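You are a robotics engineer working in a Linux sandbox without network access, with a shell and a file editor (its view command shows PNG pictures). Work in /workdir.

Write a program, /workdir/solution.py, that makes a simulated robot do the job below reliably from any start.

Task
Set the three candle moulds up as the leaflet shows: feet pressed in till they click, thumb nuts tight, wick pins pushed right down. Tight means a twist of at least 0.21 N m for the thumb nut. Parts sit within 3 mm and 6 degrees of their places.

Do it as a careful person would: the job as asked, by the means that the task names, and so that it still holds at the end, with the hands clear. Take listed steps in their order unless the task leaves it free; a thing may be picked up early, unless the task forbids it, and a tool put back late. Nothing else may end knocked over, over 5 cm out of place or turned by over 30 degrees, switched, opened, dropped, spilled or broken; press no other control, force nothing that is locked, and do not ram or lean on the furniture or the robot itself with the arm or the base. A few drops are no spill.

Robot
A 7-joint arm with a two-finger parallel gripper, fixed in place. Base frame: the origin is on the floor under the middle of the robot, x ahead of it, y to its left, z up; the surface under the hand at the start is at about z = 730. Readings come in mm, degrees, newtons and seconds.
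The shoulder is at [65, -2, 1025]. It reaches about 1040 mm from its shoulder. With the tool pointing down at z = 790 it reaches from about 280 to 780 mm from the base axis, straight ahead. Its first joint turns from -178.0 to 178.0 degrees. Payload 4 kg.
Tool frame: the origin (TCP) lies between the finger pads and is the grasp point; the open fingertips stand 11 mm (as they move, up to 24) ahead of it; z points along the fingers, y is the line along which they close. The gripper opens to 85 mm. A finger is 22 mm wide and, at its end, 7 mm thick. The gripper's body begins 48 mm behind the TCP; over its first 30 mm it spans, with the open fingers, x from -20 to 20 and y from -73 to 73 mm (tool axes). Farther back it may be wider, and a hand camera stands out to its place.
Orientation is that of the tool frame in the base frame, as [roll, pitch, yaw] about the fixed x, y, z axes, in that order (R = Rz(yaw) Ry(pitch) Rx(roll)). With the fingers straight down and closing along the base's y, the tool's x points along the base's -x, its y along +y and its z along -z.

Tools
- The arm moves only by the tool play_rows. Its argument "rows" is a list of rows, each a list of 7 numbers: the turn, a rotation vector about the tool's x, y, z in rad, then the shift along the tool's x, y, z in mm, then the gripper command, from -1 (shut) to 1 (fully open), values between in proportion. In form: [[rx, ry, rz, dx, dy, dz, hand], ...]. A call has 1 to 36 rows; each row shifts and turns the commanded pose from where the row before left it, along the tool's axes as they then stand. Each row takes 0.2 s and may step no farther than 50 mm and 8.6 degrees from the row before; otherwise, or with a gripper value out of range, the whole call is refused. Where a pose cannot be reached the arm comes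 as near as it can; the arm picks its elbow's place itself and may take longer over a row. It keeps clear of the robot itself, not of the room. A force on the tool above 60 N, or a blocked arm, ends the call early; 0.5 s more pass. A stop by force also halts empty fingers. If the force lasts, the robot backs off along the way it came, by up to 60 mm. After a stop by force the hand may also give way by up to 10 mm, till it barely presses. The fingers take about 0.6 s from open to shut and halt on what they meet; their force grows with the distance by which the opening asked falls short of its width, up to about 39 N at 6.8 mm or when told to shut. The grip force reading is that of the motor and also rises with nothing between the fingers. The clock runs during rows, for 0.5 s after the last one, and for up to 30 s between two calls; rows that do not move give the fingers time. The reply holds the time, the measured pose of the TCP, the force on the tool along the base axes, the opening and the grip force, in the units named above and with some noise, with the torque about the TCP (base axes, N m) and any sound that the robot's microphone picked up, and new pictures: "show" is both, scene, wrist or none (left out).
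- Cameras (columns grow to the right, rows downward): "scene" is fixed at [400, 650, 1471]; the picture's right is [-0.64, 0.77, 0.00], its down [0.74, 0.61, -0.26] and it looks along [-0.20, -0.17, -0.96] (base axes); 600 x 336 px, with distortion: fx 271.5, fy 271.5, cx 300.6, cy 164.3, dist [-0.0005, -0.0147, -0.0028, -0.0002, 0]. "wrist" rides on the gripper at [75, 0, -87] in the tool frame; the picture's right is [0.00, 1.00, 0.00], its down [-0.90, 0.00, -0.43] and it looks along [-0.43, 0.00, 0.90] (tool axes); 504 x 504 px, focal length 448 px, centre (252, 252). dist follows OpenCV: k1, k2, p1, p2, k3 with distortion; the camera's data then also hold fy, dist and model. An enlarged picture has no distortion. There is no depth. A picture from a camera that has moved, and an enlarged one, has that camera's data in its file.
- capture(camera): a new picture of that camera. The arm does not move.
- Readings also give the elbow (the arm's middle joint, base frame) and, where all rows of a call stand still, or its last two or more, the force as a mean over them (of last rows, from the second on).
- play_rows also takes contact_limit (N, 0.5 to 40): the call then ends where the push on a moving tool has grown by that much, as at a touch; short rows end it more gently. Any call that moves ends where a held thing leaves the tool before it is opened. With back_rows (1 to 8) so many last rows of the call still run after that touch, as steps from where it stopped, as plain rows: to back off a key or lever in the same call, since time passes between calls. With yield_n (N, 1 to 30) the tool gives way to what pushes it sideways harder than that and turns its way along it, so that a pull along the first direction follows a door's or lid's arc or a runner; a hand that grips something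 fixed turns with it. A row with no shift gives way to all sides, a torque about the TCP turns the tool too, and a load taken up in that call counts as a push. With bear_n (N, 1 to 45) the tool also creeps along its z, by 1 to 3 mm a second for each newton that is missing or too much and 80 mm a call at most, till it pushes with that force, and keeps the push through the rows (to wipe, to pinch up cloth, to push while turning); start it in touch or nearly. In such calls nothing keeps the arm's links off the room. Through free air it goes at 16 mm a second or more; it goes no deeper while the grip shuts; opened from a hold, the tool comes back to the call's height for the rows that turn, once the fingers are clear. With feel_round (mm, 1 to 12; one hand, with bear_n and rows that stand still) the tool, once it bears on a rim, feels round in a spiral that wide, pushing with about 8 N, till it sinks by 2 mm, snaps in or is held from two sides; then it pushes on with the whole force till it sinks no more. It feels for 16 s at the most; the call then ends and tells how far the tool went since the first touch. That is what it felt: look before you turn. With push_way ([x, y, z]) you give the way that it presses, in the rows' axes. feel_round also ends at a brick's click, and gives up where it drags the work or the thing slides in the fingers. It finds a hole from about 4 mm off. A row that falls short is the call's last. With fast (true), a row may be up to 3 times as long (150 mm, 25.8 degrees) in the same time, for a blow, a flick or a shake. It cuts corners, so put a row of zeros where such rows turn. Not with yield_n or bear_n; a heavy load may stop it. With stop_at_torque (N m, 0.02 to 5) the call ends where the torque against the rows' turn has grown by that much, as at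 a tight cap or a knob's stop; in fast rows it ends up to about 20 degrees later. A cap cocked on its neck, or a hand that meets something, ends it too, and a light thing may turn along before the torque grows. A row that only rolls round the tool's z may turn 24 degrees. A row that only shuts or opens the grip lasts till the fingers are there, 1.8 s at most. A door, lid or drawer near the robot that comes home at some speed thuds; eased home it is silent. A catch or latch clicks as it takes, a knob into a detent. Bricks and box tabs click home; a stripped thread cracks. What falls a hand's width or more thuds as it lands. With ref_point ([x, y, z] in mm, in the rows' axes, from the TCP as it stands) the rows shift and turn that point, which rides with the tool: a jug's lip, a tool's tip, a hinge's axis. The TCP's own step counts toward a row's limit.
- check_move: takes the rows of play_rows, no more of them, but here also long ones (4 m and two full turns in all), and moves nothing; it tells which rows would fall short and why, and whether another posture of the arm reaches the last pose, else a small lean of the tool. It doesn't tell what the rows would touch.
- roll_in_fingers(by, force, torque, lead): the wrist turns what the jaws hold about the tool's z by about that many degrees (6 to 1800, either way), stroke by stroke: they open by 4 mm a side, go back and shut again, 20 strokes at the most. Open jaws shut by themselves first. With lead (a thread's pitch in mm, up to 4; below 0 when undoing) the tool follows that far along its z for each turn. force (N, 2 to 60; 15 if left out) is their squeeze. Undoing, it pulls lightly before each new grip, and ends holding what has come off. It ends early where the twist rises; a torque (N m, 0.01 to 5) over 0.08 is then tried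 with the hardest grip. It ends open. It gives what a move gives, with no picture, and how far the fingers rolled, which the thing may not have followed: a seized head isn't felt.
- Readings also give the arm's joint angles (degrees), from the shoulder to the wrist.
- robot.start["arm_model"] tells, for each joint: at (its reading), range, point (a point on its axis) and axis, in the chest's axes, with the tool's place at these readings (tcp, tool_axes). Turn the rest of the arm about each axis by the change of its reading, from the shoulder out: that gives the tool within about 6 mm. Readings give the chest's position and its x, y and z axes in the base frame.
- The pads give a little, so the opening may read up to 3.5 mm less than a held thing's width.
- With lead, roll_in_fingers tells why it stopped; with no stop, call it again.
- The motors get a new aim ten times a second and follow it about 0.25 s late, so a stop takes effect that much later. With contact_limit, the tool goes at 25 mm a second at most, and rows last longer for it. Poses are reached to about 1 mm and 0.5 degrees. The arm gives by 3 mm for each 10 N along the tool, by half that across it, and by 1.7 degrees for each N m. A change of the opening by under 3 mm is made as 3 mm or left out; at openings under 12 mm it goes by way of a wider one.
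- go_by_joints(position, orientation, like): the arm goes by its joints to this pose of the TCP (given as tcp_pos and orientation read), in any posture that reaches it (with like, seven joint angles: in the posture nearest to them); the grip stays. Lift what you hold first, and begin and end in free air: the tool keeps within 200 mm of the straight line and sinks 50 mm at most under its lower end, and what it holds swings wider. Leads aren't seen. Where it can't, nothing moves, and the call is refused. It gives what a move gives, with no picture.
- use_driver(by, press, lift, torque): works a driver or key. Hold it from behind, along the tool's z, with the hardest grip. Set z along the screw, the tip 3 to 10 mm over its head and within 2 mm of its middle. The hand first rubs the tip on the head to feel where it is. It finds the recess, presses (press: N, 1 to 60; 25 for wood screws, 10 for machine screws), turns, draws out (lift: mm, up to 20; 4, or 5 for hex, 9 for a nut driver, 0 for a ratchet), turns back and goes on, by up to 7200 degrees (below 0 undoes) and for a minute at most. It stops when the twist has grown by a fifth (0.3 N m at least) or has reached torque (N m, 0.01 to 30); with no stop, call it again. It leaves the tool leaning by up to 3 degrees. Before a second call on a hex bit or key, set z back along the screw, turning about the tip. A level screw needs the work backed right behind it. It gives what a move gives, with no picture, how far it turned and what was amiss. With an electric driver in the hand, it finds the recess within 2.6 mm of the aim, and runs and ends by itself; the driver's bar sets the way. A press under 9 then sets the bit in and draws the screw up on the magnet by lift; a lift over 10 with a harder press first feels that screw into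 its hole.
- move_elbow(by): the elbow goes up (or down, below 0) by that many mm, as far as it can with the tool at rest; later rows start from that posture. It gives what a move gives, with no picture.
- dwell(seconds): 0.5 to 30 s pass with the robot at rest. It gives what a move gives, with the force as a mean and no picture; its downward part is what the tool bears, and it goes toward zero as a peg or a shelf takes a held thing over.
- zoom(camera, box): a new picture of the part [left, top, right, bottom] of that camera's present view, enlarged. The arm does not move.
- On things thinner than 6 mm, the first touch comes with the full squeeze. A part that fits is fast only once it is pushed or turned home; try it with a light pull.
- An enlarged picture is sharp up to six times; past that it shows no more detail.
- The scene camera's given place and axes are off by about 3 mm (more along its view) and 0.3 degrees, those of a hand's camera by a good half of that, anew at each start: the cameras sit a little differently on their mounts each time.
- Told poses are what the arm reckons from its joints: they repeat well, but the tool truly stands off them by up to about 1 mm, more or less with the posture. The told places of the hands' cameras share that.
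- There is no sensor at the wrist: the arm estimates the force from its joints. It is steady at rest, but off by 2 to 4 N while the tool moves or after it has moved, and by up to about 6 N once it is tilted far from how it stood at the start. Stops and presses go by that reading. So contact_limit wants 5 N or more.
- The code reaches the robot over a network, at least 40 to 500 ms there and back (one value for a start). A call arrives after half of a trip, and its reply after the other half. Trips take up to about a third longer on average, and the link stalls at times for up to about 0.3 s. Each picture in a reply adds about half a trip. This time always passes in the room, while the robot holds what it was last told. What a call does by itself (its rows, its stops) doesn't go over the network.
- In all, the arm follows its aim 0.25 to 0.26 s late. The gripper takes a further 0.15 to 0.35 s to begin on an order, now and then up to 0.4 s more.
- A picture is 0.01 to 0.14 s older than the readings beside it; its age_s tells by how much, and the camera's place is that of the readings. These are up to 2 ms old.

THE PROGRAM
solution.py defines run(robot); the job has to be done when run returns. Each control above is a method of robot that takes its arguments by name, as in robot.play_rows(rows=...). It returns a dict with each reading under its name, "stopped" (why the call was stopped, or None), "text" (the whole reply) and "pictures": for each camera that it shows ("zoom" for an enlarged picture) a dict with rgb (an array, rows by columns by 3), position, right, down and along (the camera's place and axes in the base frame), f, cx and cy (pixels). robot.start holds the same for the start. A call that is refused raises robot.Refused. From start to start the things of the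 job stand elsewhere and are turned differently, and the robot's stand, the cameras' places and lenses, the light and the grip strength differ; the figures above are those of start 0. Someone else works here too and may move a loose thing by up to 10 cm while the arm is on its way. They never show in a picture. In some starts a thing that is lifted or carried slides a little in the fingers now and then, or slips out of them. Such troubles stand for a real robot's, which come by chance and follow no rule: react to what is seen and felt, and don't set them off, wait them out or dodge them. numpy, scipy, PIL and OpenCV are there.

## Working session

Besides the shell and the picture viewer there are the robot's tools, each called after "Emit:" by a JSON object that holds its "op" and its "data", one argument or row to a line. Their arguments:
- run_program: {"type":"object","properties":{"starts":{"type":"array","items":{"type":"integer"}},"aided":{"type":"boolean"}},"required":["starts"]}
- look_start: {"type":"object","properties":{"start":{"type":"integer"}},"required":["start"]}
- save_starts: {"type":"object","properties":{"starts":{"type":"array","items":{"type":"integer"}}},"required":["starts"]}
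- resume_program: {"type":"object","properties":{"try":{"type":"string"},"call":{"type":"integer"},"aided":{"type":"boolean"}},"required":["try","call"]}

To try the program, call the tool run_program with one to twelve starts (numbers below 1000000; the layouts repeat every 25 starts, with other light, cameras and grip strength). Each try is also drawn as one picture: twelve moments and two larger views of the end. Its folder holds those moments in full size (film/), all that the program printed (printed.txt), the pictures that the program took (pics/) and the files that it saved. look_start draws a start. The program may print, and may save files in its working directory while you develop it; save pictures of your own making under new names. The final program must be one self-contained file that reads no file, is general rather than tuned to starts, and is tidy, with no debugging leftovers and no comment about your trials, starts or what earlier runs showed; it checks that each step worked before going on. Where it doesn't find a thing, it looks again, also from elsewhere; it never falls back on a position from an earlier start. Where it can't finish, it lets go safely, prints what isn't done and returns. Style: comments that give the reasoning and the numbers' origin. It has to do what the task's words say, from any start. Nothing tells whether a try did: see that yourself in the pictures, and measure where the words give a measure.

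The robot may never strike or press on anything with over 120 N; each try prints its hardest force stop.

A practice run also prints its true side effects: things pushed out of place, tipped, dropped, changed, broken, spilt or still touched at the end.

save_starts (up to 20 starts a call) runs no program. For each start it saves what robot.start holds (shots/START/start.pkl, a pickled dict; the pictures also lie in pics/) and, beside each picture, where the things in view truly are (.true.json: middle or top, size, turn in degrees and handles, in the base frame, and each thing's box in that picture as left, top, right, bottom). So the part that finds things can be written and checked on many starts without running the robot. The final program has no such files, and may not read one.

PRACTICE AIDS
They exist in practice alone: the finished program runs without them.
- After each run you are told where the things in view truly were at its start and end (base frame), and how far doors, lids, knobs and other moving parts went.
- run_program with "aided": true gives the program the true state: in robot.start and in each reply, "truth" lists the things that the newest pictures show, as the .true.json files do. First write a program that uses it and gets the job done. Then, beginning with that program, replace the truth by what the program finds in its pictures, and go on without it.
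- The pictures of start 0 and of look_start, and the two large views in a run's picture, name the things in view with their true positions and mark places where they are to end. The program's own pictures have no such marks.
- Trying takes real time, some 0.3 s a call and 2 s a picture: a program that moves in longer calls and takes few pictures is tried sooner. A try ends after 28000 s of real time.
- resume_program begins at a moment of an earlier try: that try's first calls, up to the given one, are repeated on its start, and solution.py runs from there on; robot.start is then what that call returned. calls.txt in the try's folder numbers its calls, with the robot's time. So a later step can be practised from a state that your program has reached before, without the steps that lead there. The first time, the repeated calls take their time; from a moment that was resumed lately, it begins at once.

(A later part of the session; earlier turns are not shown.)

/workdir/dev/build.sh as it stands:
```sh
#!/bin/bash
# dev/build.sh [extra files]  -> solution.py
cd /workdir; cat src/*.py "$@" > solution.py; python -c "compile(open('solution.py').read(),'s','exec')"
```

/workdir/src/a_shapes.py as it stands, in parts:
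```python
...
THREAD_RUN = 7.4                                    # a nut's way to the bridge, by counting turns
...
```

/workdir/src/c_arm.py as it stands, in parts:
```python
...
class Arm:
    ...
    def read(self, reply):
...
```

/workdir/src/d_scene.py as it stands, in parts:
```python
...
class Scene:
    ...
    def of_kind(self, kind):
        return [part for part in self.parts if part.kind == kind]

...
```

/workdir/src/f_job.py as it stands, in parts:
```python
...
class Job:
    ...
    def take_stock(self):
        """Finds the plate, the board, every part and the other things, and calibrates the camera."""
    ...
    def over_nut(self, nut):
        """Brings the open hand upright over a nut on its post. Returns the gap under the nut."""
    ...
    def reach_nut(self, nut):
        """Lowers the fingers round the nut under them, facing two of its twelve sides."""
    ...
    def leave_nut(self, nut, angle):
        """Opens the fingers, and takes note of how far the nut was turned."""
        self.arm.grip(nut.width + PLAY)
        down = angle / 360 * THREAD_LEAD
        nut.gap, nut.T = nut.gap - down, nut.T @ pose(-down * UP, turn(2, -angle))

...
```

```bash
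cd /workdir && for d in runs/029*; do echo $d; grep -h -E "roll_in_fingers" $d/log.txt | grep -v "'torque': 0.08" | sed -E "s/.*\{('by'[^}]*)\}.*\] w [0-9.]+ /\1 /" | cut -c1-200; done | head -120
```

```text
runs/029_start110
 359    886      * roll_in_fingers {'lead': 1.25, 'by': 450, 'torque': 0.05} [550.3, 245.3, 893.9] F [-0.9, 0.3, 1.6] w 44.4 ['fingers rolled: 109.0', 'strokes: 3', 'stopped: the twist at the wrist ro
 369    904      * roll_in_fingers {'lead': 1.25, 'by': -70} [550.0, 245.4, 893.4] F [-1.7, 0.8, 0.4] w 44.4 ['fingers rolled: -70.0', 'strokes: 2']
 378    927      * roll_in_fingers {'lead': 1.25, 'by': 450, 'torque': 0.05} [549.8, 493.3, 893.0] F [-0.9, 0.0, -0.5] w 45.2 ['fingers rolled: 2.0', 'strokes: 2', 'stopped: the twist at the wrist ros
 387    952      * roll_in_fingers {'lead': 1.25, 'by': 450, 'torque': 0.12} [549.9, 245.0, 893.9] F [-0.7, -0.2, 1.4] w 45.2 ['fingers rolled: 73.0', 'strokes: 3', 'stopped: the twist at the wrist ro
 396    976      * roll_in_fingers {'lead': 1.25, 'by': 450, 'torque': 0.2} [549.9, 493.3, 893.6] F [0.4, 0.4, 1.5] w 44.4 ['fingers rolled: 2.0', 'strokes: 2', 'stopped: the twist at the wrist rose t
 405    995      * roll_in_fingers {'lead': 1.25, 'by': 450, 'torque': 0.35} [549.3, 245.3, 893.0] F [0.4, 0.6, 0.4] w 30.0 ['fingers rolled: 190.0', 'strokes: 2', 'stopped: it has come off its thread
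 415   1056      * roll_in_fingers {'lead': 1.25, 'by': 450, 'torque': 0.35} [549.4, 245.5, 893.2] F [-0.3, 0.0, 0.5] w 44.4 ['fingers rolled: 376.0', 'strokes: 5', 'stopped: the twist at the wrist ro
 424   1080      * roll_in_fingers {'lead': 1.25, 'by': 450, 'torque': 0.35} [551.1, 493.6, 892.9] F [-1.8, 0.5, 0.3] w 45.6 ['fingers rolled: 17.0', 'strokes: 2', 'stopped: the twist at the wrist ros
 433   1102      * roll_in_fingers {'lead': 1.25, 'by': 450, 'torque': 0.35} [549.1, 245.3, 893.0] F [-1.1, -0.8, -0.2] w 44.4 ['fingers rolled: 1.0', 'strokes: 2', 'stopped: the twist at the wrist ro
 442   1123      * roll_in_fingers {'lead': 1.25, 'by': 450, 'torque': 0.35} [550.1, 493.3, 893.7] F [-0.4, 0.8, 0.5] w 44.4 ['fingers rolled: 1.0', 'strokes: 2', 'stopped: the twist at the wrist rose
runs/029_start116
 373    862      * roll_in_fingers {'lead': 1.25, 'by': 450, 'torque': 0.05} [550.4, 95.5, 893.0] F [-2.2, 0.8, -0.3] w 44.8 ['fingers rolled: 213.0', 'strokes: 4', 'stopped: the twist at the wrist ro
 383    880      * roll_in_fingers {'lead': 1.25, 'by': -70} [550.1, 95.8, 892.0] F [-0.9, -0.6, 0.6] w 44.5 ['fingers rolled: -70.0', 'strokes: 2']
 392    903      * roll_in_fingers {'lead': 1.25, 'by': 450, 'torque': 0.05} [550.6, 343.8, 893.5] F [-3.0, -0.2, 0.5] w 29.5 ['fingers rolled: 71.0', 'strokes: 3', 'stopped: it has come off its threa
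 402    926      * roll_in_fingers {'lead': 1.25, 'by': 450, 'torque': 0.05} [550.2, 343.4, 892.8] F [-2.1, -0.4, 1.1] w 44.5 ['fingers rolled: 2.0', 'strokes: 2', 'stopped: the twist at the wrist ros
 411    952      * roll_in_fingers {'lead': 1.25, 'by': 450, 'torque': 0.12} [550.4, 95.3, 892.9] F [-3.3, 0.4, 0.9] w 44.5 ['fingers rolled: 95.0', 'strokes: 3', 'stopped: the twist at the wrist rose
 420    974      * roll_in_fingers {'lead': 1.25, 'by': 450, 'torque': 0.2} [550.3, 343.4, 893.3] F [-2.0, -0.7, 1.1] w 44.8 ['fingers rolled: 2.0', 'strokes: 2', 'stopped: the twist at the wrist rose
 429   1013      * roll_in_fingers {'lead': 1.25, 'by': 450, 'torque': 0.35} [550.8, 95.3, 892.1] F [-1.1, 0.1, 0.6] w 45.2 ['fingers rolled: 212.0', 'strokes: 4', 'stopped: the twist at the wrist ros
 438   1036      * roll_in_fingers {'lead': 1.25, 'by': 450, 'torque': 0.35} [550.8, 343.6, 892.9] F [-2.4, -1.0, -0.8] w 44.5 ['fingers rolled: 31.0', 'strokes: 2', 'stopped: the twist at the wrist r
 447   1057      * roll_in_fingers {'lead': 1.25, 'by': 450, 'torque': 0.35} [549.8, 95.5, 892.6] F [-1.2, -0.8, 1.0] w 44.5 ['fingers rolled: 2.0', 'strokes: 2', 'stopped: the twist at the wrist rose
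 456   1078      * roll_in_fingers {'lead': 1.25, 'by': 450, 'torque': 0.35} [550.3, 343.5, 893.4] F [-1.9, -0.4, 0.5] w 44.5 ['fingers rolled: 1.0', 'strokes: 2', 'stopped: the twist at the wrist ros
runs/029_start117
 397    988      * roll_in_fingers {'lead': 1.25, 'by': 450, 'torque': 0.05} [600.0, -54.3, 893.1] F [-0.4, 0.6, -1.0] w 29.1 ['fingers rolled: 281.0', 'strokes: 7', 'stopped: it has come off its thre
 407   1012      * roll_in_fingers {'lead': 1.25, 'by': 450, 'torque': 0.05} [600.5, -54.7, 892.6] F [-1.1, -0.3, 0.0] w 45.3 ['fingers rolled: 2.0', 'strokes: 2', 'stopped: the twist at the wrist ros
 417   1028      * roll_in_fingers {'lead': 1.25, 'by': -70} [600.2, -54.7, 892.6] F [1.6, -0.5, 0.0] w 45.3 ['fingers rolled: -70.0', 'strokes: 2']
 426   1078      * roll_in_fingers {'lead': 1.25, 'by': 450, 'torque': 0.05} [600.1, 193.4, 892.6] F [0.9, -0.5, 0.8] w 44.4 ['fingers rolled: 230.0', 'strokes: 6', 'stopped: the twist at the wrist ro
 435   1103      * roll_in_fingers {'lead': 1.25, 'by': 450, 'torque': 0.12} [599.6, -54.6, 893.1] F [-0.2, -0.9, 0.1] w 44.7 ['fingers rolled: 28.0', 'strokes: 2', 'stopped: the twist at the wrist ro
 444   1128      * roll_in_fingers {'lead': 1.25, 'by': 450, 'torque': 0.2} [600.1, 193.0, 892.4] F [-0.7, -0.5, -0.4] w 44.7 ['fingers rolled: 27.0', 'strokes: 2', 'stopped: the twist at the wrist ro
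 453   1154      * roll_in_fingers {'lead': 1.25, 'by': 450, 'torque': 0.35} [599.8, -54.4, 891.7] F [0.6, -0.1, -1.3] w 45.3 ['fingers rolled: 27.0', 'strokes: 2', 'stopped: the twist at the wrist ro
 462   1176      * roll_in_fingers {'lead': 1.25, 'by': 450, 'torque': 0.35} [600.0, 193.8, 892.3] F [-0.1, -0.6, -1.1] w 44.4 ['fingers rolled: 8.0', 'strokes: 2', 'stopped: the twist at the wrist ro
 471   1199      * roll_in_fingers {'lead': 1.25, 'by': 450, 'torque': 0.35} [599.6, -54.2, 892.1] F [0.0, -0.2, 1.0] w 44.4 ['fingers rolled: 11.0', 'strokes: 2', 'stopped: the twist at the wrist ros
 480   1224      * roll_in_fingers {'lead': 1.25, 'by': 450, 'torque': 0.35} [600.6, 193.8, 892.0] F [-0.4, 0.8, -0.5] w 44.7 ['fingers rolled: 51.0', 'strokes: 2', 'stopped: the twist at the wrist ro
runs/029_start119
 373    889      * roll_in_fingers {'lead': 1.25, 'by': 450, 'torque': 0.05} [450.0, 245.0, 893.8] F [1.0, 0.6, -0.8] w 44.3 ['fingers rolled: 136.0', 'strokes: 5', 'stopped: the twist at the wrist ro
 383    911      * roll_in_fingers {'lead': 1.25, 'by': -70} [450.0, 245.0, 892.9] F [1.3, 0.0, -0.3] w 45.4 ['fingers rolled: -70.0', 'strokes: 2']
 392    950      * roll_in_fingers {'lead': 1.25, 'by': 450, 'torque': 0.05} [450.6, 493.1, 893.2] F [1.3, 1.0, 0.4] w 44.3 ['fingers rolled: 183.0', 'strokes: 4', 'stopped: the twist at the wrist ros
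 401    978      * roll_in_fingers {'lead': 1.25, 'by': 450, 'torque': 0.12} [449.7, 245.0, 892.5] F [1.7, 1.1, -0.1] w 44.3 ['fingers rolled: 48.0', 'strokes: 2', 'stopped: the twist at the wrist ros
 410   1000      * roll_in_fingers {'lead': 1.25, 'by': 450, 'torque': 0.2} [450.9, 493.1, 893.9] F [1.8, 1.3, -0.1] w 44.3 ['fingers rolled: 2.0', 'strokes: 2', 'stopped: the twist at the wrist rose 
 419   1018      * roll_in_fingers {'lead': 1.25, 'by': 450, 'torque': 0.35} [449.9, 245.5, 892.6] F [0.1, 0.4, 0.1] w 28.8 ['fingers rolled: 97.0', 'strokes: 2', 'stopped: it has come off its thread 
 429   1042      * roll_in_fingers {'lead': 1.25, 'by': 450, 'torque': 0.35} [449.8, 245.2, 893.1] F [2.6, 1.4, -0.6] w 44.3 ['fingers rolled: 2.0', 'strokes: 2', 'stopped: the twist at the wrist rose
 438   1067      * roll_in_fingers {'lead': 1.25, 'by': 450, 'torque': 0.35} [451.5, 493.0, 893.4] F [2.0, 0.6, -0.3] w 45.4 ['fingers rolled: 17.0', 'strokes: 2', 'stopped: the twist at the wrist ros
 447   1090      * roll_in_fingers {'lead': 1.25, 'by': 450, 'torque': 0.35} [449.6, 245.0, 892.5] F [0.6, 0.3, -0.9] w 45.4 ['fingers rolled: 1.0', 'strokes: 2', 'stopped: the twist at the wrist rose
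 456   1112      * roll_in_fingers {'lead': 1.25, 'by': 450, 'torque': 0.35} [450.7, 492.8, 893.1] F [1.3, 0.3, -1.5] w 44.3 ['fingers rolled: 2.0', 'strokes: 2', 'stopped: the twist at the wrist rose
runs/029_start121
 408    973      * roll_in_fingers {'lead': 1.25, 'by': 450, 'torque': 0.05} [500.4, 246.1, 892.9] F [1.2, -0.2, 0.6] w 44.8 ['fingers rolled: 99.0', 'strokes: 4', 'stopped: the twist at the wrist ros
 418    990      * roll_in_fingers {'lead': 1.25, 'by': -70} [500.5, 246.4, 893.3] F [1.0, -1.7, 1.5] w 44.4 ['fingers rolled: -70.0', 'strokes: 2']
 427   1014      * roll_in_fingers {'lead': 1.25, 'by': 450, 'torque': 0.05} [500.6, 494.3, 893.6] F [1.7, -2.1, 1.0] w 44.8 ['fingers rolled: 61.0', 'strokes: 3', 'stopped: the twist at the wrist ros
 436   1039      * roll_in_fingers {'lead': 1.25, 'by': 450, 'torque': 0.12} [500.6, 246.4, 892.4] F [0.6, 0.0, 1.4] w 45.2 ['fingers rolled: 71.0', 'strokes: 3', 'stopped: the twist at the wrist rose
 445   1062      * roll_in_fingers {'lead': 1.25, 'by': 450, 'torque': 0.2} [501.3, 494.4, 892.2] F [1.8, -2.2, -0.1] w 44.4 ['fingers rolled: 2.0', 'strokes: 2', 'stopped: the twist at the wrist rose
 454   1080      * roll_in_fingers {'lead': 1.25, 'by': 450, 'torque': 0.35} [500.2, 246.7, 892.0] F [-0.6, -0.8, 0.9] w 28.8 ['heard: pop', 'fingers rolled: 93.0', 'strokes: 2', 'stopped: it has come
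 464   1104      * roll_in_fingers {'lead': 1.25, 'by': 450, 'torque': 0.35} [500.8, 245.9, 892.4] F [2.1, -0.4, 0.4] w 44.4 ['fingers rolled: 1.0', 'strokes: 2', 'stopped: the twist at the wrist rose
 473   1127      * roll_in_fingers {'lead': 1.25, 'by': 450, 'torque': 0.35} [501.2, 494.3, 892.4] F [1.3, -0.9, -0.3] w 44.4 ['fingers rolled: 17.0', 'strokes: 2', 'stopped: the twist at the wrist ro
 482   1148      * roll_in_fingers {'lead': 1.25, 'by': 450, 'torque': 0.35} [501.0, 246.3, 892.7] F [0.1, 0.1, 1.3] w 44.4 ['fingers rolled: 2.0', 'strokes: 2', 'stopped: the twist at the wrist rose 
 491   1173      * roll_in_fingers {'lead': 1.25, 'by': 450, 'torque': 0.35} [501.7, 494.0, 893.6] F [1.4, -0.2, 0.4] w 44.4 ['fingers rolled: 60.0', 'strokes: 3', 'stopped: the twist at the wrist ros
runs/029_start123
 394    875      * roll_in_fingers {'lead': 1.25, 'by': 450, 'torque': 0.05} [449.3, 296.0, 893.3] F [1.8, 2.1, 1.1] w 29.2 ['fingers rolled: 224.0', 'strokes: 6', 'stopped: it has come off its thread
 404    899      * roll_in_fingers {'lead': 1.25, 'by': 450, 'torque': 0.05} [449.5, 295.5, 893.8] F [0.5, 0.8, 0.9] w 44.9 ['fingers rolled: 28.0', 'strokes: 2', 'stopped: the twist at the wrist rose
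 414    915      * roll_in_fingers {'lead': 1.25, 'by': -70} [449.9, 295.5, 893.3] F [-1.0, 1.2, -0.1] w 44.4 ['fingers rolled: -70.0', 'strokes: 2']
 423    955      * roll_in_fingers {'lead': 1.25, 'by': 450, 'torque': 0.05} [449.9, 543.8, 893.6] F [-0.4, 0.4, 0.7] w 44.9 ['fingers rolled: 261.0', 'strokes: 4', 'stopped: the twist at the wrist ro
 432    980      * roll_in_fingers {'lead': 1.25, 'by': 450, 'torque': 0.12} [449.2, 295.5, 892.3] F [1.7, 1.0, 0.5] w 44.9 ['fingers rolled: 48.0', 'strokes: 2', 'stopped: the twist at the wrist rose
 441   1004      * roll_in_fingers {'lead': 1.25, 'by': 450, 'torque': 0.2} [450.5, 544.1, 892.9] F [-0.5, 0.1, 1.0] w 45.3 ['fingers rolled: 27.0', 'strokes: 2', 'stopped: the twist at the wrist rose
 450   1019      * roll_in_fingers {'lead': 1.25, 'by': 450, 'torque': 0.35} [448.9, 296.3, 891.4] F [0.7, 0.0, 1.3] w 28.8 ['fingers rolled: 47.0', 'strokes: 1', 'stopped: it has come off its thread 
 460   1045      * roll_in_fingers {'lead': 1.25, 'by': 450, 'torque': 0.35} [449.8, 295.8, 892.2] F [1.3, 1.7, 0.1] w 45.3 ['fingers rolled: 49.0', 'strokes: 2', 'stopped: the twist at the wrist rose
 469   1066      * roll_in_fingers {'lead': 1.25, 'by': 450, 'torque': 0.35} [449.7, 543.7, 892.2] F [0.1, 0.6, 1.4] w 44.4 ['fingers rolled: 11.0', 'strokes: 2', 'stopped: the twist at the wrist rose
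 478   1090      * roll_in_fingers {'lead': 1.25, 'by': 450, 'torque': 0.35} [449.7, 295.7, 891.5] F [0.4, -0.9, 0.1] w 44.4 ['fingers rolled: 60.0', 'strokes: 3', 'stopped: the twist at the wrist ros
 487   1111      * roll_in_fingers {'lead': 1.25, 'by': 450, 'torque': 0.35} [449.8, 543.3, 891.4] F [0.7, 0.4, -0.5] w 44.4 ['fingers rolled: 1.0', 'strokes: 2', 'stopped: the twist at the wrist rose
runs/029_start124
 391   1001      * roll_in_fingers {'lead': 1.25, 'by': 450, 'torque': 0.05} [500.0, 195.6, 893.4] F [1.3, 0.6, 1.8] w 44.7 ['fingers rolled: 72.0', 'strokes: 3', 'stopped: the twist at the wrist rose
 401   1021      * roll_in_fingers {'lead': 1.25, 'by': -70} [499.9, 195.4, 894.7] F [0.2, 0.4, 1.5] w 44.7 ['fingers rolled: -70.0', 'strokes: 2']
 410   1046      * roll_in_fingers {'lead': 1.25, 'by': 450, 'torque': 0.05} [499.5, 443.0, 893.2] F [2.5, 0.0, 2.3] w 44.7 ['fingers rolled: 2.0', 'strokes: 2', 'stopped: the twist at the wrist rose 
 419   1073      * roll_in_fingers {'lead': 1.25, 'by': 450, 'torque': 0.12} [499.9, 195.7, 893.6] F [1.1, 0.6, 1.4] w 44.4 ['fingers rolled: 73.0', 'strokes: 3', 'stopped: the twist at the wrist rose
 428   1100      * roll_in_fingers {'lead': 1.25, 'by': 450, 'torque': 0.2} [500.5, 443.5, 892.3] F [0.7, -0.2, 3.8] w 44.4 ['fingers rolled: 11.0', 'strokes: 2', 'stopped: the twist at the wrist rose
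 437   1118      * roll_in_fingers {'lead': 1.25, 'by': 450, 'torque': 0.35} [499.8, 195.7, 892.6] F [1.0, -1.2, 2.4] w 29.6 ['fingers rolled: 97.0', 'strokes: 2', 'stopped: it has come off its thread
 447   1148      * roll_in_fingers {'lead': 1.25, 'by': 450, 'torque': 0.35} [499.9, 195.5, 893.1] F [1.8, 1.3, 1.1] w 44.4 ['fingers rolled: 61.0', 'strokes: 3', 'stopped: the twist at the wrist rose
 456   1174      * roll_in_fingers {'lead': 1.25, 'by': 450, 'torque': 0.35} [501.2, 443.6, 893.4] F [2.3, 0.4, 3.0] w 45.2 ['fingers rolled: 22.0', 'strokes: 2', 'stopped: the twist at the wrist rose
 465   1197      * roll_in_fingers {'lead': 1.25, 'by': 450, 'torque': 0.35} [500.2, 195.7, 893.0] F [-0.2, 0.5, 3.5] w 44.4 ['fingers rolled: 2.0', 'strokes: 2', 'stopped: the twist at the wrist rose
 474   1221      * roll_in_fingers {'lead': 1.25, 'by': 450, 'torque': 0.35} [501.2, 443.8, 894.2] F [2.9, 0.6, 2.0] w 44.4 ['fingers rolled: 1.0', 'strokes: 2', 'stopped: the twist at the wrist rose 
runs/029_start129
 376    932      * roll_in_fingers {'lead': 1.25, 'by': 450, 'torque': 0.05} [450.6, 296.0, 892.9] F [1.6, 0.1, 0.5] w 44.4 ['fingers rolled: 173.0', 'strokes: 3', 'stopped: the twist at the wrist ros
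 386    954      * roll_in_fingers {'lead': 1.25, 'by': -70} [450.9, 295.3, 892.8] F [-1.1, -1.5, 0.5] w 44.8 ['fingers rolled: -70.0', 'strokes: 2']
 395    978      * roll_in_fingers {'lead': 1.25, 'by': 450, 'torque': 0.05} [449.9, 543.1, 893.7] F [-1.1, 0.1, 1.5] w 44.4 ['fingers rolled: 18.0', 'strokes: 2', 'stopped: the twist at the wrist ros
 404    996      * roll_in_fingers {'lead': 1.25, 'by': 450, 'torque': 0.12} [450.4, 296.6, 892.9] F [1.5, -1.4, 1.3] w 29.7 ['fingers rolled: 106.0', 'strokes: 2', 'stopped: it has come off its threa
 414   1021      * roll_in_fingers {'lead': 1.25, 'by': 450, 'torque': 0.12} [450.2, 295.8, 893.5] F [-0.9, -1.4, 2.3] w 29.0 ['heard: pop', 'fingers rolled: 11.0', 'strokes: 2', 'stopped: it has come
 424   1035      * roll_in_fingers {'lead': 1.25, 'by': 450, 'torque': 0.12} [450.5, 295.7, 892.9] F [-1.2, -0.6, 0.2] w 30.1 ['fingers rolled: 1.0', 'strokes: 1', 'stopped: it has come off its thread
 436   1051      * roll_in_fingers {'lead': 1.25, 'by': 450, 'torque': 0.05} [450.4, 295.8, 892.7] F [-0.7, -0.7, 2.0] w 30.1 ['fingers rolled: 1.0', 'strokes: 1', 'stopped: it has come off its thread
 446   1072      * roll_in_fingers {'lead': 1.25, 'by': 450, 'torque': 0.05} [450.2, 295.6, 892.6] F [1.1, 0.0, 3.7] w 30.1 ['fingers rolled: 0.0', 'strokes: 2', 'stopped: it has come off its thread a
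 456   1093      * roll_in_fingers {'lead': 1.25, 'by': 450, 'torque': 0.05} [449.9, 295.5, 892.6] F [-0.1, 0.7, 1.5] w 30.1 ['fingers rolled: 0.0', 'strokes: 2', 'stopped: it has come off its thread 
 468   1116      * roll_in_fingers {'lead': 1.25, 'by': 450, 'torque': 0.05} [450.4, 296.3, 893.7] F [-0.6, -0.7, 0.7] w 30.1 ['fingers rolled: 0.0', 'strokes: 2', 'stopped: it has come off its thread
 478   1137      * roll_in_fingers {'lead': 1.25, 'by': 450, 'torque': 0.05} [450.1, 295.6, 892.4] F [1.4, -0.2, 1.0] w 30.1 ['fingers rolled: 0.0', 'strokes: 2', 'stopped: it has come off its thread 
 488   1158      * roll_in_fingers {'lead': 1.25, 'by': 450, 'torque': 0.05} [450.6, 295.8, 892.7] F [-1.2, -1.6, 1.9] w 30.1 ['fingers rolled: 0.0', 'strokes: 2', 'stopped: it has come off its thread
 500   1181      * roll_in_fingers {'lead': 1.25, 'by': 450, 'torque': 0.05} [450.0, 295.7, 893.0] F [-1.2, 0.4, 1.4] w 29.7 ['fingers rolled: 0.0', 'strokes: 2', 'stopped: it has come off its thread 
 510   1201      * roll_in_fingers {'lead': 1.25, 'by': 450, 'torque': 0.05} [449.8, 295.7, 892.9] F [0.6, -1.1, 1.2] w 29.7 ['fingers rolled: 0.0', 'strokes: 2', 'stopped: it has come off its thread 
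 520   1222      * roll_in_fingers {'lead': 1.25, 'by': 450, 'torque': 0.05} [450.0, 295.5, 893.2] F [-0.7, -0.1, 1.4] w 29.0 ['fingers rolled: 0.0', 'strokes: 2', 'stopped: it has come off its thread
runs/029_start132
 397    952      * roll_in_fingers {'lead': 1.25, 'by': 450, 'torque': 0.05} [499.7, 246.1, 893.1] F [-0.1, 0.3, -0.1] w 44.4 ['fingers rolled: 240.0', 'strokes: 4', 'stopped: the twist at the wrist r
 407    970      * roll_in_fingers {'lead': 1.25, 'by': -70} [499.6, 245.8, 893.4] F [0.2, 0.5, 0.2] w 44.8 ['fingers rolled: -70.0', 'strokes: 2']
 416    994      * roll_in_fingers {'lead': 1.25, 'by': 450, 'torque': 0.05} [499.0, 493.8, 893.9] F [0.3, 1.1, 0.0] w 44.8 ['fingers rolled: 70.0', 'strokes: 3', 'stopped: the twist at the wrist rose
 425   1022      * roll_in_fingers {'lead': 1.25, 'by': 450, 'torque': 0.12} [499.2, 245.8, 893.2] F [-0.1, 0.5, 0.7] w 44.8 ['fingers rolled: 48.0', 'strokes: 2', 'stopped: the twist at the wrist ros
 434   1045      * roll_in_fingers {'lead': 1.25, 'by': 450, 'torque': 0.2} [498.0, 493.2, 892.2] F [-0.6, 0.2, 0.4] w 44.8 ['fingers rolled: 2.0', 'strokes: 2', 'stopped: the twist at the wrist rose 
 443   1064      * roll_in_fingers {'lead': 1.25, 'by': 450, 'torque': 0.35} [499.7, 245.9, 892.1] F [-0.4, 1.2, 0.1] w 28.8 ['heard: pop', 'fingers rolled: 70.0', 'strokes: 2', 'stopped: it has come 
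 453   1088      * roll_in_fingers {'lead': 1.25, 'by': 450, 'torque': 0.35} [499.9, 245.8, 892.7] F [0.3, 0.2, 0.6] w 45.2 ['fingers rolled: 12.0', 'strokes: 2', 'stopped: the twist at the wrist rose
 462   1113      * roll_in_fingers {'lead': 1.25, 'by': 450, 'torque': 0.35} [498.8, 493.8, 892.7] F [-0.3, 0.1, 0.7] w 45.2 ['fingers rolled: 27.0', 'strokes: 2', 'stopped: the twist at the wrist ros
 471   1137      * roll_in_fingers {'lead': 1.25, 'by': 450, 'torque': 0.35} [500.9, 245.7, 892.3] F [-1.3, 1.2, 0.1] w 44.4 ['fingers rolled: 22.0', 'strokes: 2', 'stopped: the twist at the wrist ros
 480   1161      * roll_in_fingers {'lead': 1.25, 'by': 450, 'torque': 0.35} [498.5, 493.6, 892.7] F [-0.1, -0.4, -0.5] w 44.4 ['fingers rolled: 2.0', 'strokes: 2', 'stopped: the twist at the wrist ro
runs/029_start136
 372    887      * roll_in_fingers {'lead': 1.25, 'by': 450, 'torque': 0.05} [450.0, 246.1, 892.8] F [0.9, -0.7, -1.4] w 44.4 ['fingers rolled: 123.0', 'strokes: 3', 'stopped: the twist at the wrist r
 382    906      * roll_in_fingers {'lead': 1.25, 'by': -70} [450.0, 245.5, 892.5] F [0.2, -0.8, -1.3] w 44.9 ['fingers rolled: -70.0', 'strokes: 2']
 391    933      * roll_in_fingers {'lead': 1.25, 'by': 450, 'torque': 0.05} [450.3, 493.7, 892.4] F [-0.1, -0.1, -1.2] w 44.9 ['fingers rolled: 91.0', 'strokes: 3', 'stopped: the twist at the wrist r
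 400    958      * roll_in_fingers {'lead': 1.25, 'by': 450, 'torque': 0.12} [449.8, 245.8, 893.3] F [0.0, -1.4, -0.8] w 44.9 ['fingers rolled: 38.0', 'strokes: 2', 'stopped: the twist at the wrist ro
 409    980      * roll_in_fingers {'lead': 1.25, 'by': 450, 'torque': 0.2} [450.7, 493.7, 892.3] F [0.6, -0.8, -1.2] w 44.4 ['fingers rolled: 2.0', 'strokes: 2', 'stopped: the twist at the wrist rose
 418   1004      * roll_in_fingers {'lead': 1.25, 'by': 450, 'torque': 0.35} [449.8, 245.7, 892.0] F [-1.0, -0.4, -0.9] w 44.4 ['fingers rolled: 17.0', 'strokes: 2', 'stopped: the twist at the wrist r
 427   1027      * roll_in_fingers {'lead': 1.25, 'by': 450, 'torque': 0.35} [451.0, 494.0, 893.1] F [-0.5, 0.2, -1.8] w 45.3 ['fingers rolled: 21.0', 'strokes: 2', 'stopped: the twist at the wrist ro
 436   1049      * roll_in_fingers {'lead': 1.25, 'by': 450, 'torque': 0.35} [449.8, 245.6, 893.0] F [-1.0, -0.2, -1.0] w 44.4 ['fingers rolled: 1.0', 'strokes: 2', 'stopped: the twist at the wrist ro
 445   1071      * roll_in_fingers {'lead': 1.25, 'by': 450, 'torque': 0.35} [450.7, 493.7, 893.4] F [-0.5, 0.8, -2.3] w 44.4 ['fingers rolled: 2.0', 'strokes: 2', 'stopped: the twist at the wrist ros
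runs/029_start137
 376    831      * roll_in_fingers {'lead': 1.25, 'by': 450, 'torque': 0.05} [449.6, 296.4, 892.3] F [0.4, -1.6, -1.7] w 44.8 ['fingers rolled: 301.0', 'strokes: 4', 'stopped: the twist at the wrist r
 386    850      * roll_in_fingers {'lead': 1.25, 'by': -70} [450.1, 295.8, 894.3] F [-0.8, -1.4, -1.8] w 44.5 ['fingers rolled: -70.0', 'strokes: 2']
 395    892      * roll_in_fingers {'lead': 1.25, 'by': 450, 'torque': 0.05} [450.6, 543.9, 893.7] F [-1.3, -0.7, -2.4] w 44.8 ['fingers rolled: 312.0', 'strokes: 4', 'stopped: the twist at the wrist 
 404    916      * roll_in_fingers {'lead': 1.25, 'by': 450, 'torque': 0.12} [450.4, 296.3, 892.8] F [-0.1, -1.2, -3.8] w 44.8 ['fingers rolled: 48.0', 'strokes: 2', 'stopped: the twist at the wrist r
```

```bash
cd /workdir && cat runs/030*/log.txt | cut -c1-260 | tail -n 30; echo; cat runs/031*/log.txt | grep -v inspect | cut -c1-260 | tail -n 50; cat tmp/x2.py; cat dev/resume.py
```

```text
 367      0 == thumb nut [452.6 543.6 863.5] y111.4 t0.0 real 466s
 375    911   glide miss [-0.37 -0.73 -0.66] 0.42
 407    956   glide miss [-0.07 -0.34 -0.54] 0.18
 439   1000   glide miss [ 0.04 -0.01 -0.27] 0.08
 457   1024   glide miss [ 0.13  0.37 -0.45] 0.18
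 475   1048   glide miss [ 0.14 -0.39 -0.52] 0.27
 493   1073   glide miss [ 0.01  0.16 -0.29] 0.24
 511   1097   glide miss [ 0.03 -0.21  0.58] 0.55
 529   1122   glide miss [-0.04  0.63  0.56] 0.31
 547   1146   glide miss [-0.2   0.07 -0.3 ] 0.18
 565   1170   glide miss [-0.21  0.31 -0.39] 0.31
 583   1194   glide miss [-0.53 -0.58  0.01] 0.22
 601   1219   glide miss [-0.29 -0.53 -0.36] 0.11
 619   1243   glide miss [-0.2  -0.17 -0.04] 0.09
 637   1268   glide miss [-0.11 -0.13  0.04] 0.2
 655   1291   glide miss [-0.38  0.09 -0.63] 0.28
 673   1315   glide miss [-0.17  0.27  0.94] 0.27

_r0 = Job.take_stock
def _r1(j):
    _r0(j)
    for n, a in zip(j.scene.of_kind('nut'), (1896, 1982)): n.gap = THREAD_RUN - a / 288; n.done = False; n.fast = True
Job.take_stock = _r1
"""python dev/resume.py runs/NNN_startS/state_CCCC_kind.pkl [extra.py] -> dev build that resumes from that state"""
import sys,base64,zlib,subprocess,glob
b=base64.b64encode(zlib.compress(open(glob.glob(sys.argv[1])[0],'rb').read())).decode()
open('/workdir/tmp/resume_snip.py','w').write(f'''
import base64, zlib
def _resume(j):
    st = pickle.loads(zlib.decompress(base64.b64decode("{b}"))); sc = j.scene; a = j.arm
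    for k in ('plate','board','grey','table_tint','clutter'): setattr(sc, k, st[k])
    sc.holder = sc.board @ pose(HOLDER_PLACE)
    for p, (T, pl), d in zip(sc.parts, st['parts'], st['done']): p.T, p.placed, p.done = T, pl, d
    sc.mark(sc.parts[0], sc.parts[0].placed); j.tight = st['tight']
    a.mount, a.offset, a.opening = st['mount'], st['offset'], st['opening']; a.tool = a.told @ a.offset; a.stopped = None
    a.robot.n = st['n']
Job.take_stock = _resume
''')
subprocess.run(['/workdir/dev/build.sh','dev/hooks.py','tmp/resume_snip.py']+sys.argv[2:])cat: 'runs/030*/log.txt': No such file or directory
```

```bash
cd /workdir && ls runs/032_start129/state*; grep -n "" runs/032_start129/calls.txt | sed -n '505,514p' | cut -c1-200
cat > tmp/x3.py <<'E'
def _work(j):
    j.take_stock()
    for n in j.scene.of_kind('nut')[::-1]:
        n.gap = -0.35; n.fast = True
        for tq in (0.15, 0.21, 0.26, 0.31, 0.36):
            j.over_nut(n); j.reach_nut(n)
            r = j.arm.robot.roll_in_fingers(by=20., torque=tq, lead=1.25); j.arm.read(r)
            print(tq, r['fingers rolled'], r['stopped'], r.get('heard'), r['moment'], r['gripper_width'])
            j.leave_nut(n, r['fingers rolled'])
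    j.over_nut(n)
Job.work = _work
E
python dev/resume.py runs/032_start129/state_0509_pin.pkl tmp/x3.py
```

```text
runs/032_start129/state_0367_nut.pkl
runs/032_start129/state_0380_nut.pkl
runs/032_start129/state_0393_nut.pkl
runs/032_start129/state_0509_pin.pkl
runs/032_start129/state_0551_pin.pkl
runs/032_start129/state_0585_pin.pkl
505:505 1121.7 s play_rows
506:506 1122.7 s play_rows
507:507 1124.3 s play_rows
508:508 1125.5 s play_rows
509:509 1126.9 s play_rows
510:510 1130.0 s play_rows
511:511 1131.3 s play_rows
512:512 1132.3 s play_rows
513:513 1133.5 s play_rows
514:514 1136.7 s play_rows
```

Emit:
{"op": "resume_program", "data": {
  "try": "032_start129",
  "call": 509
}}

```text
start 129: the program ran to its end; ended at 1366 s after 104 calls; force stops 0; side effects: none; picture: runs/033_start129/film.png
truly, at the start (base frame, mm): square mould tube middle [602.0, 177.0, 777.0], turned -138.0 degrees; wick pin middle [554.0, 480.0, 799.0], turned -90.0 degrees; round mould tube middle [318.0, 160.0, 779.0], turned 14.0 degrees; wick pin middle [554.0, 421.0, 799.0], turned -90.0 degrees; six-sided mould tube middle [263.0, 280.0, 779.0], turned -61.0 degrees; wick pin middle [554.0, 359.0, 799.0], turned -90.0 degrees; wick bridge middle [348.0, 420.0, 746.0], turned -90.0 degrees; square mould foot middle [474.0, 622.0, 753.0], turned 53.0 degrees; round mould foot middle [565.0, 688.0, 753.0], turned 7.0 degrees; six-sided mould foot middle [342.0, 640.0, 753.0], turned 149.0 degrees; thumb nut middle [253.0, 517.0, 747.0], turned 70.0 degrees; thumb nut middle [253.0, 350.0, 747.0], turned 130.0 degrees; leaf cloth middle [584.0, -12.0, 751.0], its own corners [[485.0, 0.0, 740.0], [573.0, 21.0, 731.0], [739.0, 51.0, 740.0],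 [584.0, -122.0, 732.0]], 28% lying open; candle tin lid middle [680.0, 160.0, 737.0], turned -90.0 degrees; mould base plate middle [450.0, 420.0, 809.0], turned -90.0 degrees; candle mould board middle [420.0, 420.0, 754.0], turned -90.0 degrees
truly, at the end (base frame, mm): square mould tube middle [451.0, 494.0, 808.0], turned -1.0 degrees; wick pin middle [555.0, 479.0, 799.0], turned -90.0 degrees; round mould tube middle [451.0, 419.0, 808.0], turned 96.0 degrees; wick pin middle [555.0, 421.0, 799.0], turned -90.0 degrees; six-sided mould tube middle [451.0, 344.0, 808.0], turned 30.0 degrees; wick pin middle [555.0, 359.0, 799.0], turned -90.0 degrees; wick bridge middle [451.0, 419.0, 855.0], turned -90.0 degrees; square mould foot middle [451.0, 495.0, 765.0], turned 179.0 degrees; round mould foot middle [451.0, 420.0, 765.0], turned 51.0 degrees; six-sided mould foot middle [451.0, 345.0, 765.0], turned -90.0 degrees; thumb nut middle [451.0, 544.0, 870.0], turned 138.0 degrees; thumb nut middle [450.0, 296.0, 870.0], turned 149.0 degrees; mould base plate middle [451.0, 420.0, 809.0], turned -90.0 degrees; candle mould board middle [420.0, 420.0, 754.0], turned -90.0 degrees; candle mould leaflet middle [759.0, 488.0, 863.0], turned -86.0 degrees
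0.15 1.0 the twist at the wrist rose to the torque asked for None [-0.14, -0.06, -0.01] 44.4
0.21 1.0 the twist at the wrist rose to the torque asked for None [0.22, -0.07, -0.03] 44.4
0.26 1.0 the twist at the wrist rose to the torque asked for None [0.22, -0.24, -0.01] 44.4
0.31 1.0 the twist at the wrist rose to the torque asked for None [0.06, -0.06, 0.03] 44.4
0.36 7.0 the twist at the wrist rose to the torque asked for None [0.12, -0.11, -0.1] 44.4
0.15 0.0 the twist at the wrist rose to the torque asked for None [0.32, -0.17, 0.01] 44.4
0.21 0.0 the twist at the wrist rose to the torque asked for None [0.07, 0.17, 0.02] 44.4
0.26 0.0 the twist at the wrist rose to the torque asked for None [-0.01, -0.09, 0.1] 44.4
0.31 1.0 the twist at the wrist rose to the torque asked for None [0.06, -0.26, -0.03] 44.4
0.36 1.0 the twist at the wrist rose to the torque asked for None [-0.06, 0.08, 0.03] 44.4
Not done: fit the wick pin, fit the wick pin, fit the wick pin.
```

```bash
cd /workdir && cat > tmp/x3.py <<'E'
def _work(j):
    j.take_stock()
    nuts = j.scene.of_kind('nut')
    for n in nuts: n.gap = THREAD_RUN - 2102 / 288; n.fast = True
    for _ in range(16):
        n = min(nuts, key=lambda nut: (nut.firm, -nut.gap))
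        if n.firm == 2: break
        j.over_nut(n); j.reach_nut(n)
        r = j.arm.robot.roll_in_fingers(by=30., torque=0.3, lead=1.25); j.arm.read(r)
        j.leave_nut(n, r['fingers rolled'])
        n.firm += 'torque asked' in str(r['stopped'])
        print(nuts.index(n), r['fingers rolled'], round((THREAD_RUN - n.gap) * 288), r['stopped'], r.get('heard'), r['strokes'], r['gripper_width'], r['clock'])
    j.over_nut(n)
Job.work = _work
E
python dev/resume.py runs/032_start129/state_0393_nut.pkl tmp/x3.py
```

```text
(no output)
```

Emit:
{"op": "resume_program", "data": {
  "try": "032_start129",
  "call": 393
}}

```text
start 129: the program ran to its end; ended at 1174 s after 96 calls; force stops 0; side effects: none; picture: runs/034_start129/film.png
truly, at the start (base frame, mm): square mould tube middle [602.0, 177.0, 777.0], turned -138.0 degrees; wick pin middle [554.0, 480.0, 799.0], turned -90.0 degrees; round mould tube middle [318.0, 160.0, 779.0], turned 14.0 degrees; wick pin middle [554.0, 421.0, 799.0], turned -90.0 degrees; six-sided mould tube middle [263.0, 280.0, 779.0], turned -61.0 degrees; wick pin middle [554.0, 359.0, 799.0], turned -90.0 degrees; wick bridge middle [348.0, 420.0, 746.0], turned -90.0 degrees; square mould foot middle [474.0, 622.0, 753.0], turned 53.0 degrees; round mould foot middle [565.0, 688.0, 753.0], turned 7.0 degrees; six-sided mould foot middle [342.0, 640.0, 753.0], turned 149.0 degrees; thumb nut middle [253.0, 517.0, 747.0], turned 70.0 degrees; thumb nut middle [253.0, 350.0, 747.0], turned 130.0 degrees; leaf cloth middle [584.0, -12.0, 751.0], its own corners [[485.0, 0.0, 740.0], [573.0, 21.0, 731.0], [739.0, 51.0, 740.0], [584.0, -122.0, 732.0]], 28% lying open; candle tin lid middle [680.0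, 160.0, 737.0], turned -90.0 degrees; mould base plate middle [450.0, 420.0, 809.0], turned -90.0 degrees; candle mould board middle [420.0, 420.0, 754.0], turned -90.0 degrees
truly, at the end (base frame, mm): square mould tube middle [450.0, 494.0, 808.0], turned -1.0 degrees; wick pin middle [554.0, 479.0, 799.0], turned -90.0 degrees; round mould tube middle [451.0, 419.0, 808.0], turned 96.0 degrees; wick pin middle [554.0, 421.0, 799.0], turned -90.0 degrees; six-sided mould tube middle [451.0, 345.0, 808.0], turned 30.0 degrees; wick pin middle [554.0, 359.0, 799.0], turned -90.0 degrees; wick bridge middle [450.0, 420.0, 855.0], turned -90.0 degrees; square mould foot middle [451.0, 495.0, 765.0], turned 180.0 degrees; round mould foot middle [451.0, 420.0, 765.0], turned 51.0 degrees; six-sided mould foot middle [450.0, 345.0, 765.0], turned -90.0 degrees; thumb nut middle [451.0, 544.0, 870.0], turned 140.0 degrees; thumb nut middle [450.0, 296.0, 870.0], turned 168.0 degrees; mould base plate middle [451.0, 420.0, 809.0], turned -90.0 degrees; candle mould board middle [420.0, 420.0, 754.0], turned -90.0 degrees; candle mould leaflet middle [759.0, 488.0, 863.0], turned -86.0 degrees
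0 30.0 2132 None None 1 44.4 982.3
1 30.0 2132 None None 1 44.4 999.3
0 30.0 2162 None None 1 44.4 1016.5
1 30.0 2162 None None 1 44.4 1033.3
0 11.0 2173 the twist at the wrist rose to the torque asked for None 2 44.1 1057.3
1 30.0 2192 None None 1 44.4 1074.2
1 30.0 2222 None None 1 44.4 1093.2
1 10.0 2232 the twist at the wrist rose to the torque asked for None 2 44.4 1118.3
0 0.0 2173 the twist at the wrist rose to the torque asked for None 2 44.4 1141.4
1 0.0 2232 the twist at the wrist rose to the torque asked for None 2 44.4 1165.2
Not done: fit the wick pin, fit the wick pin, fit the wick pin, tighten the thumb nuts.
```

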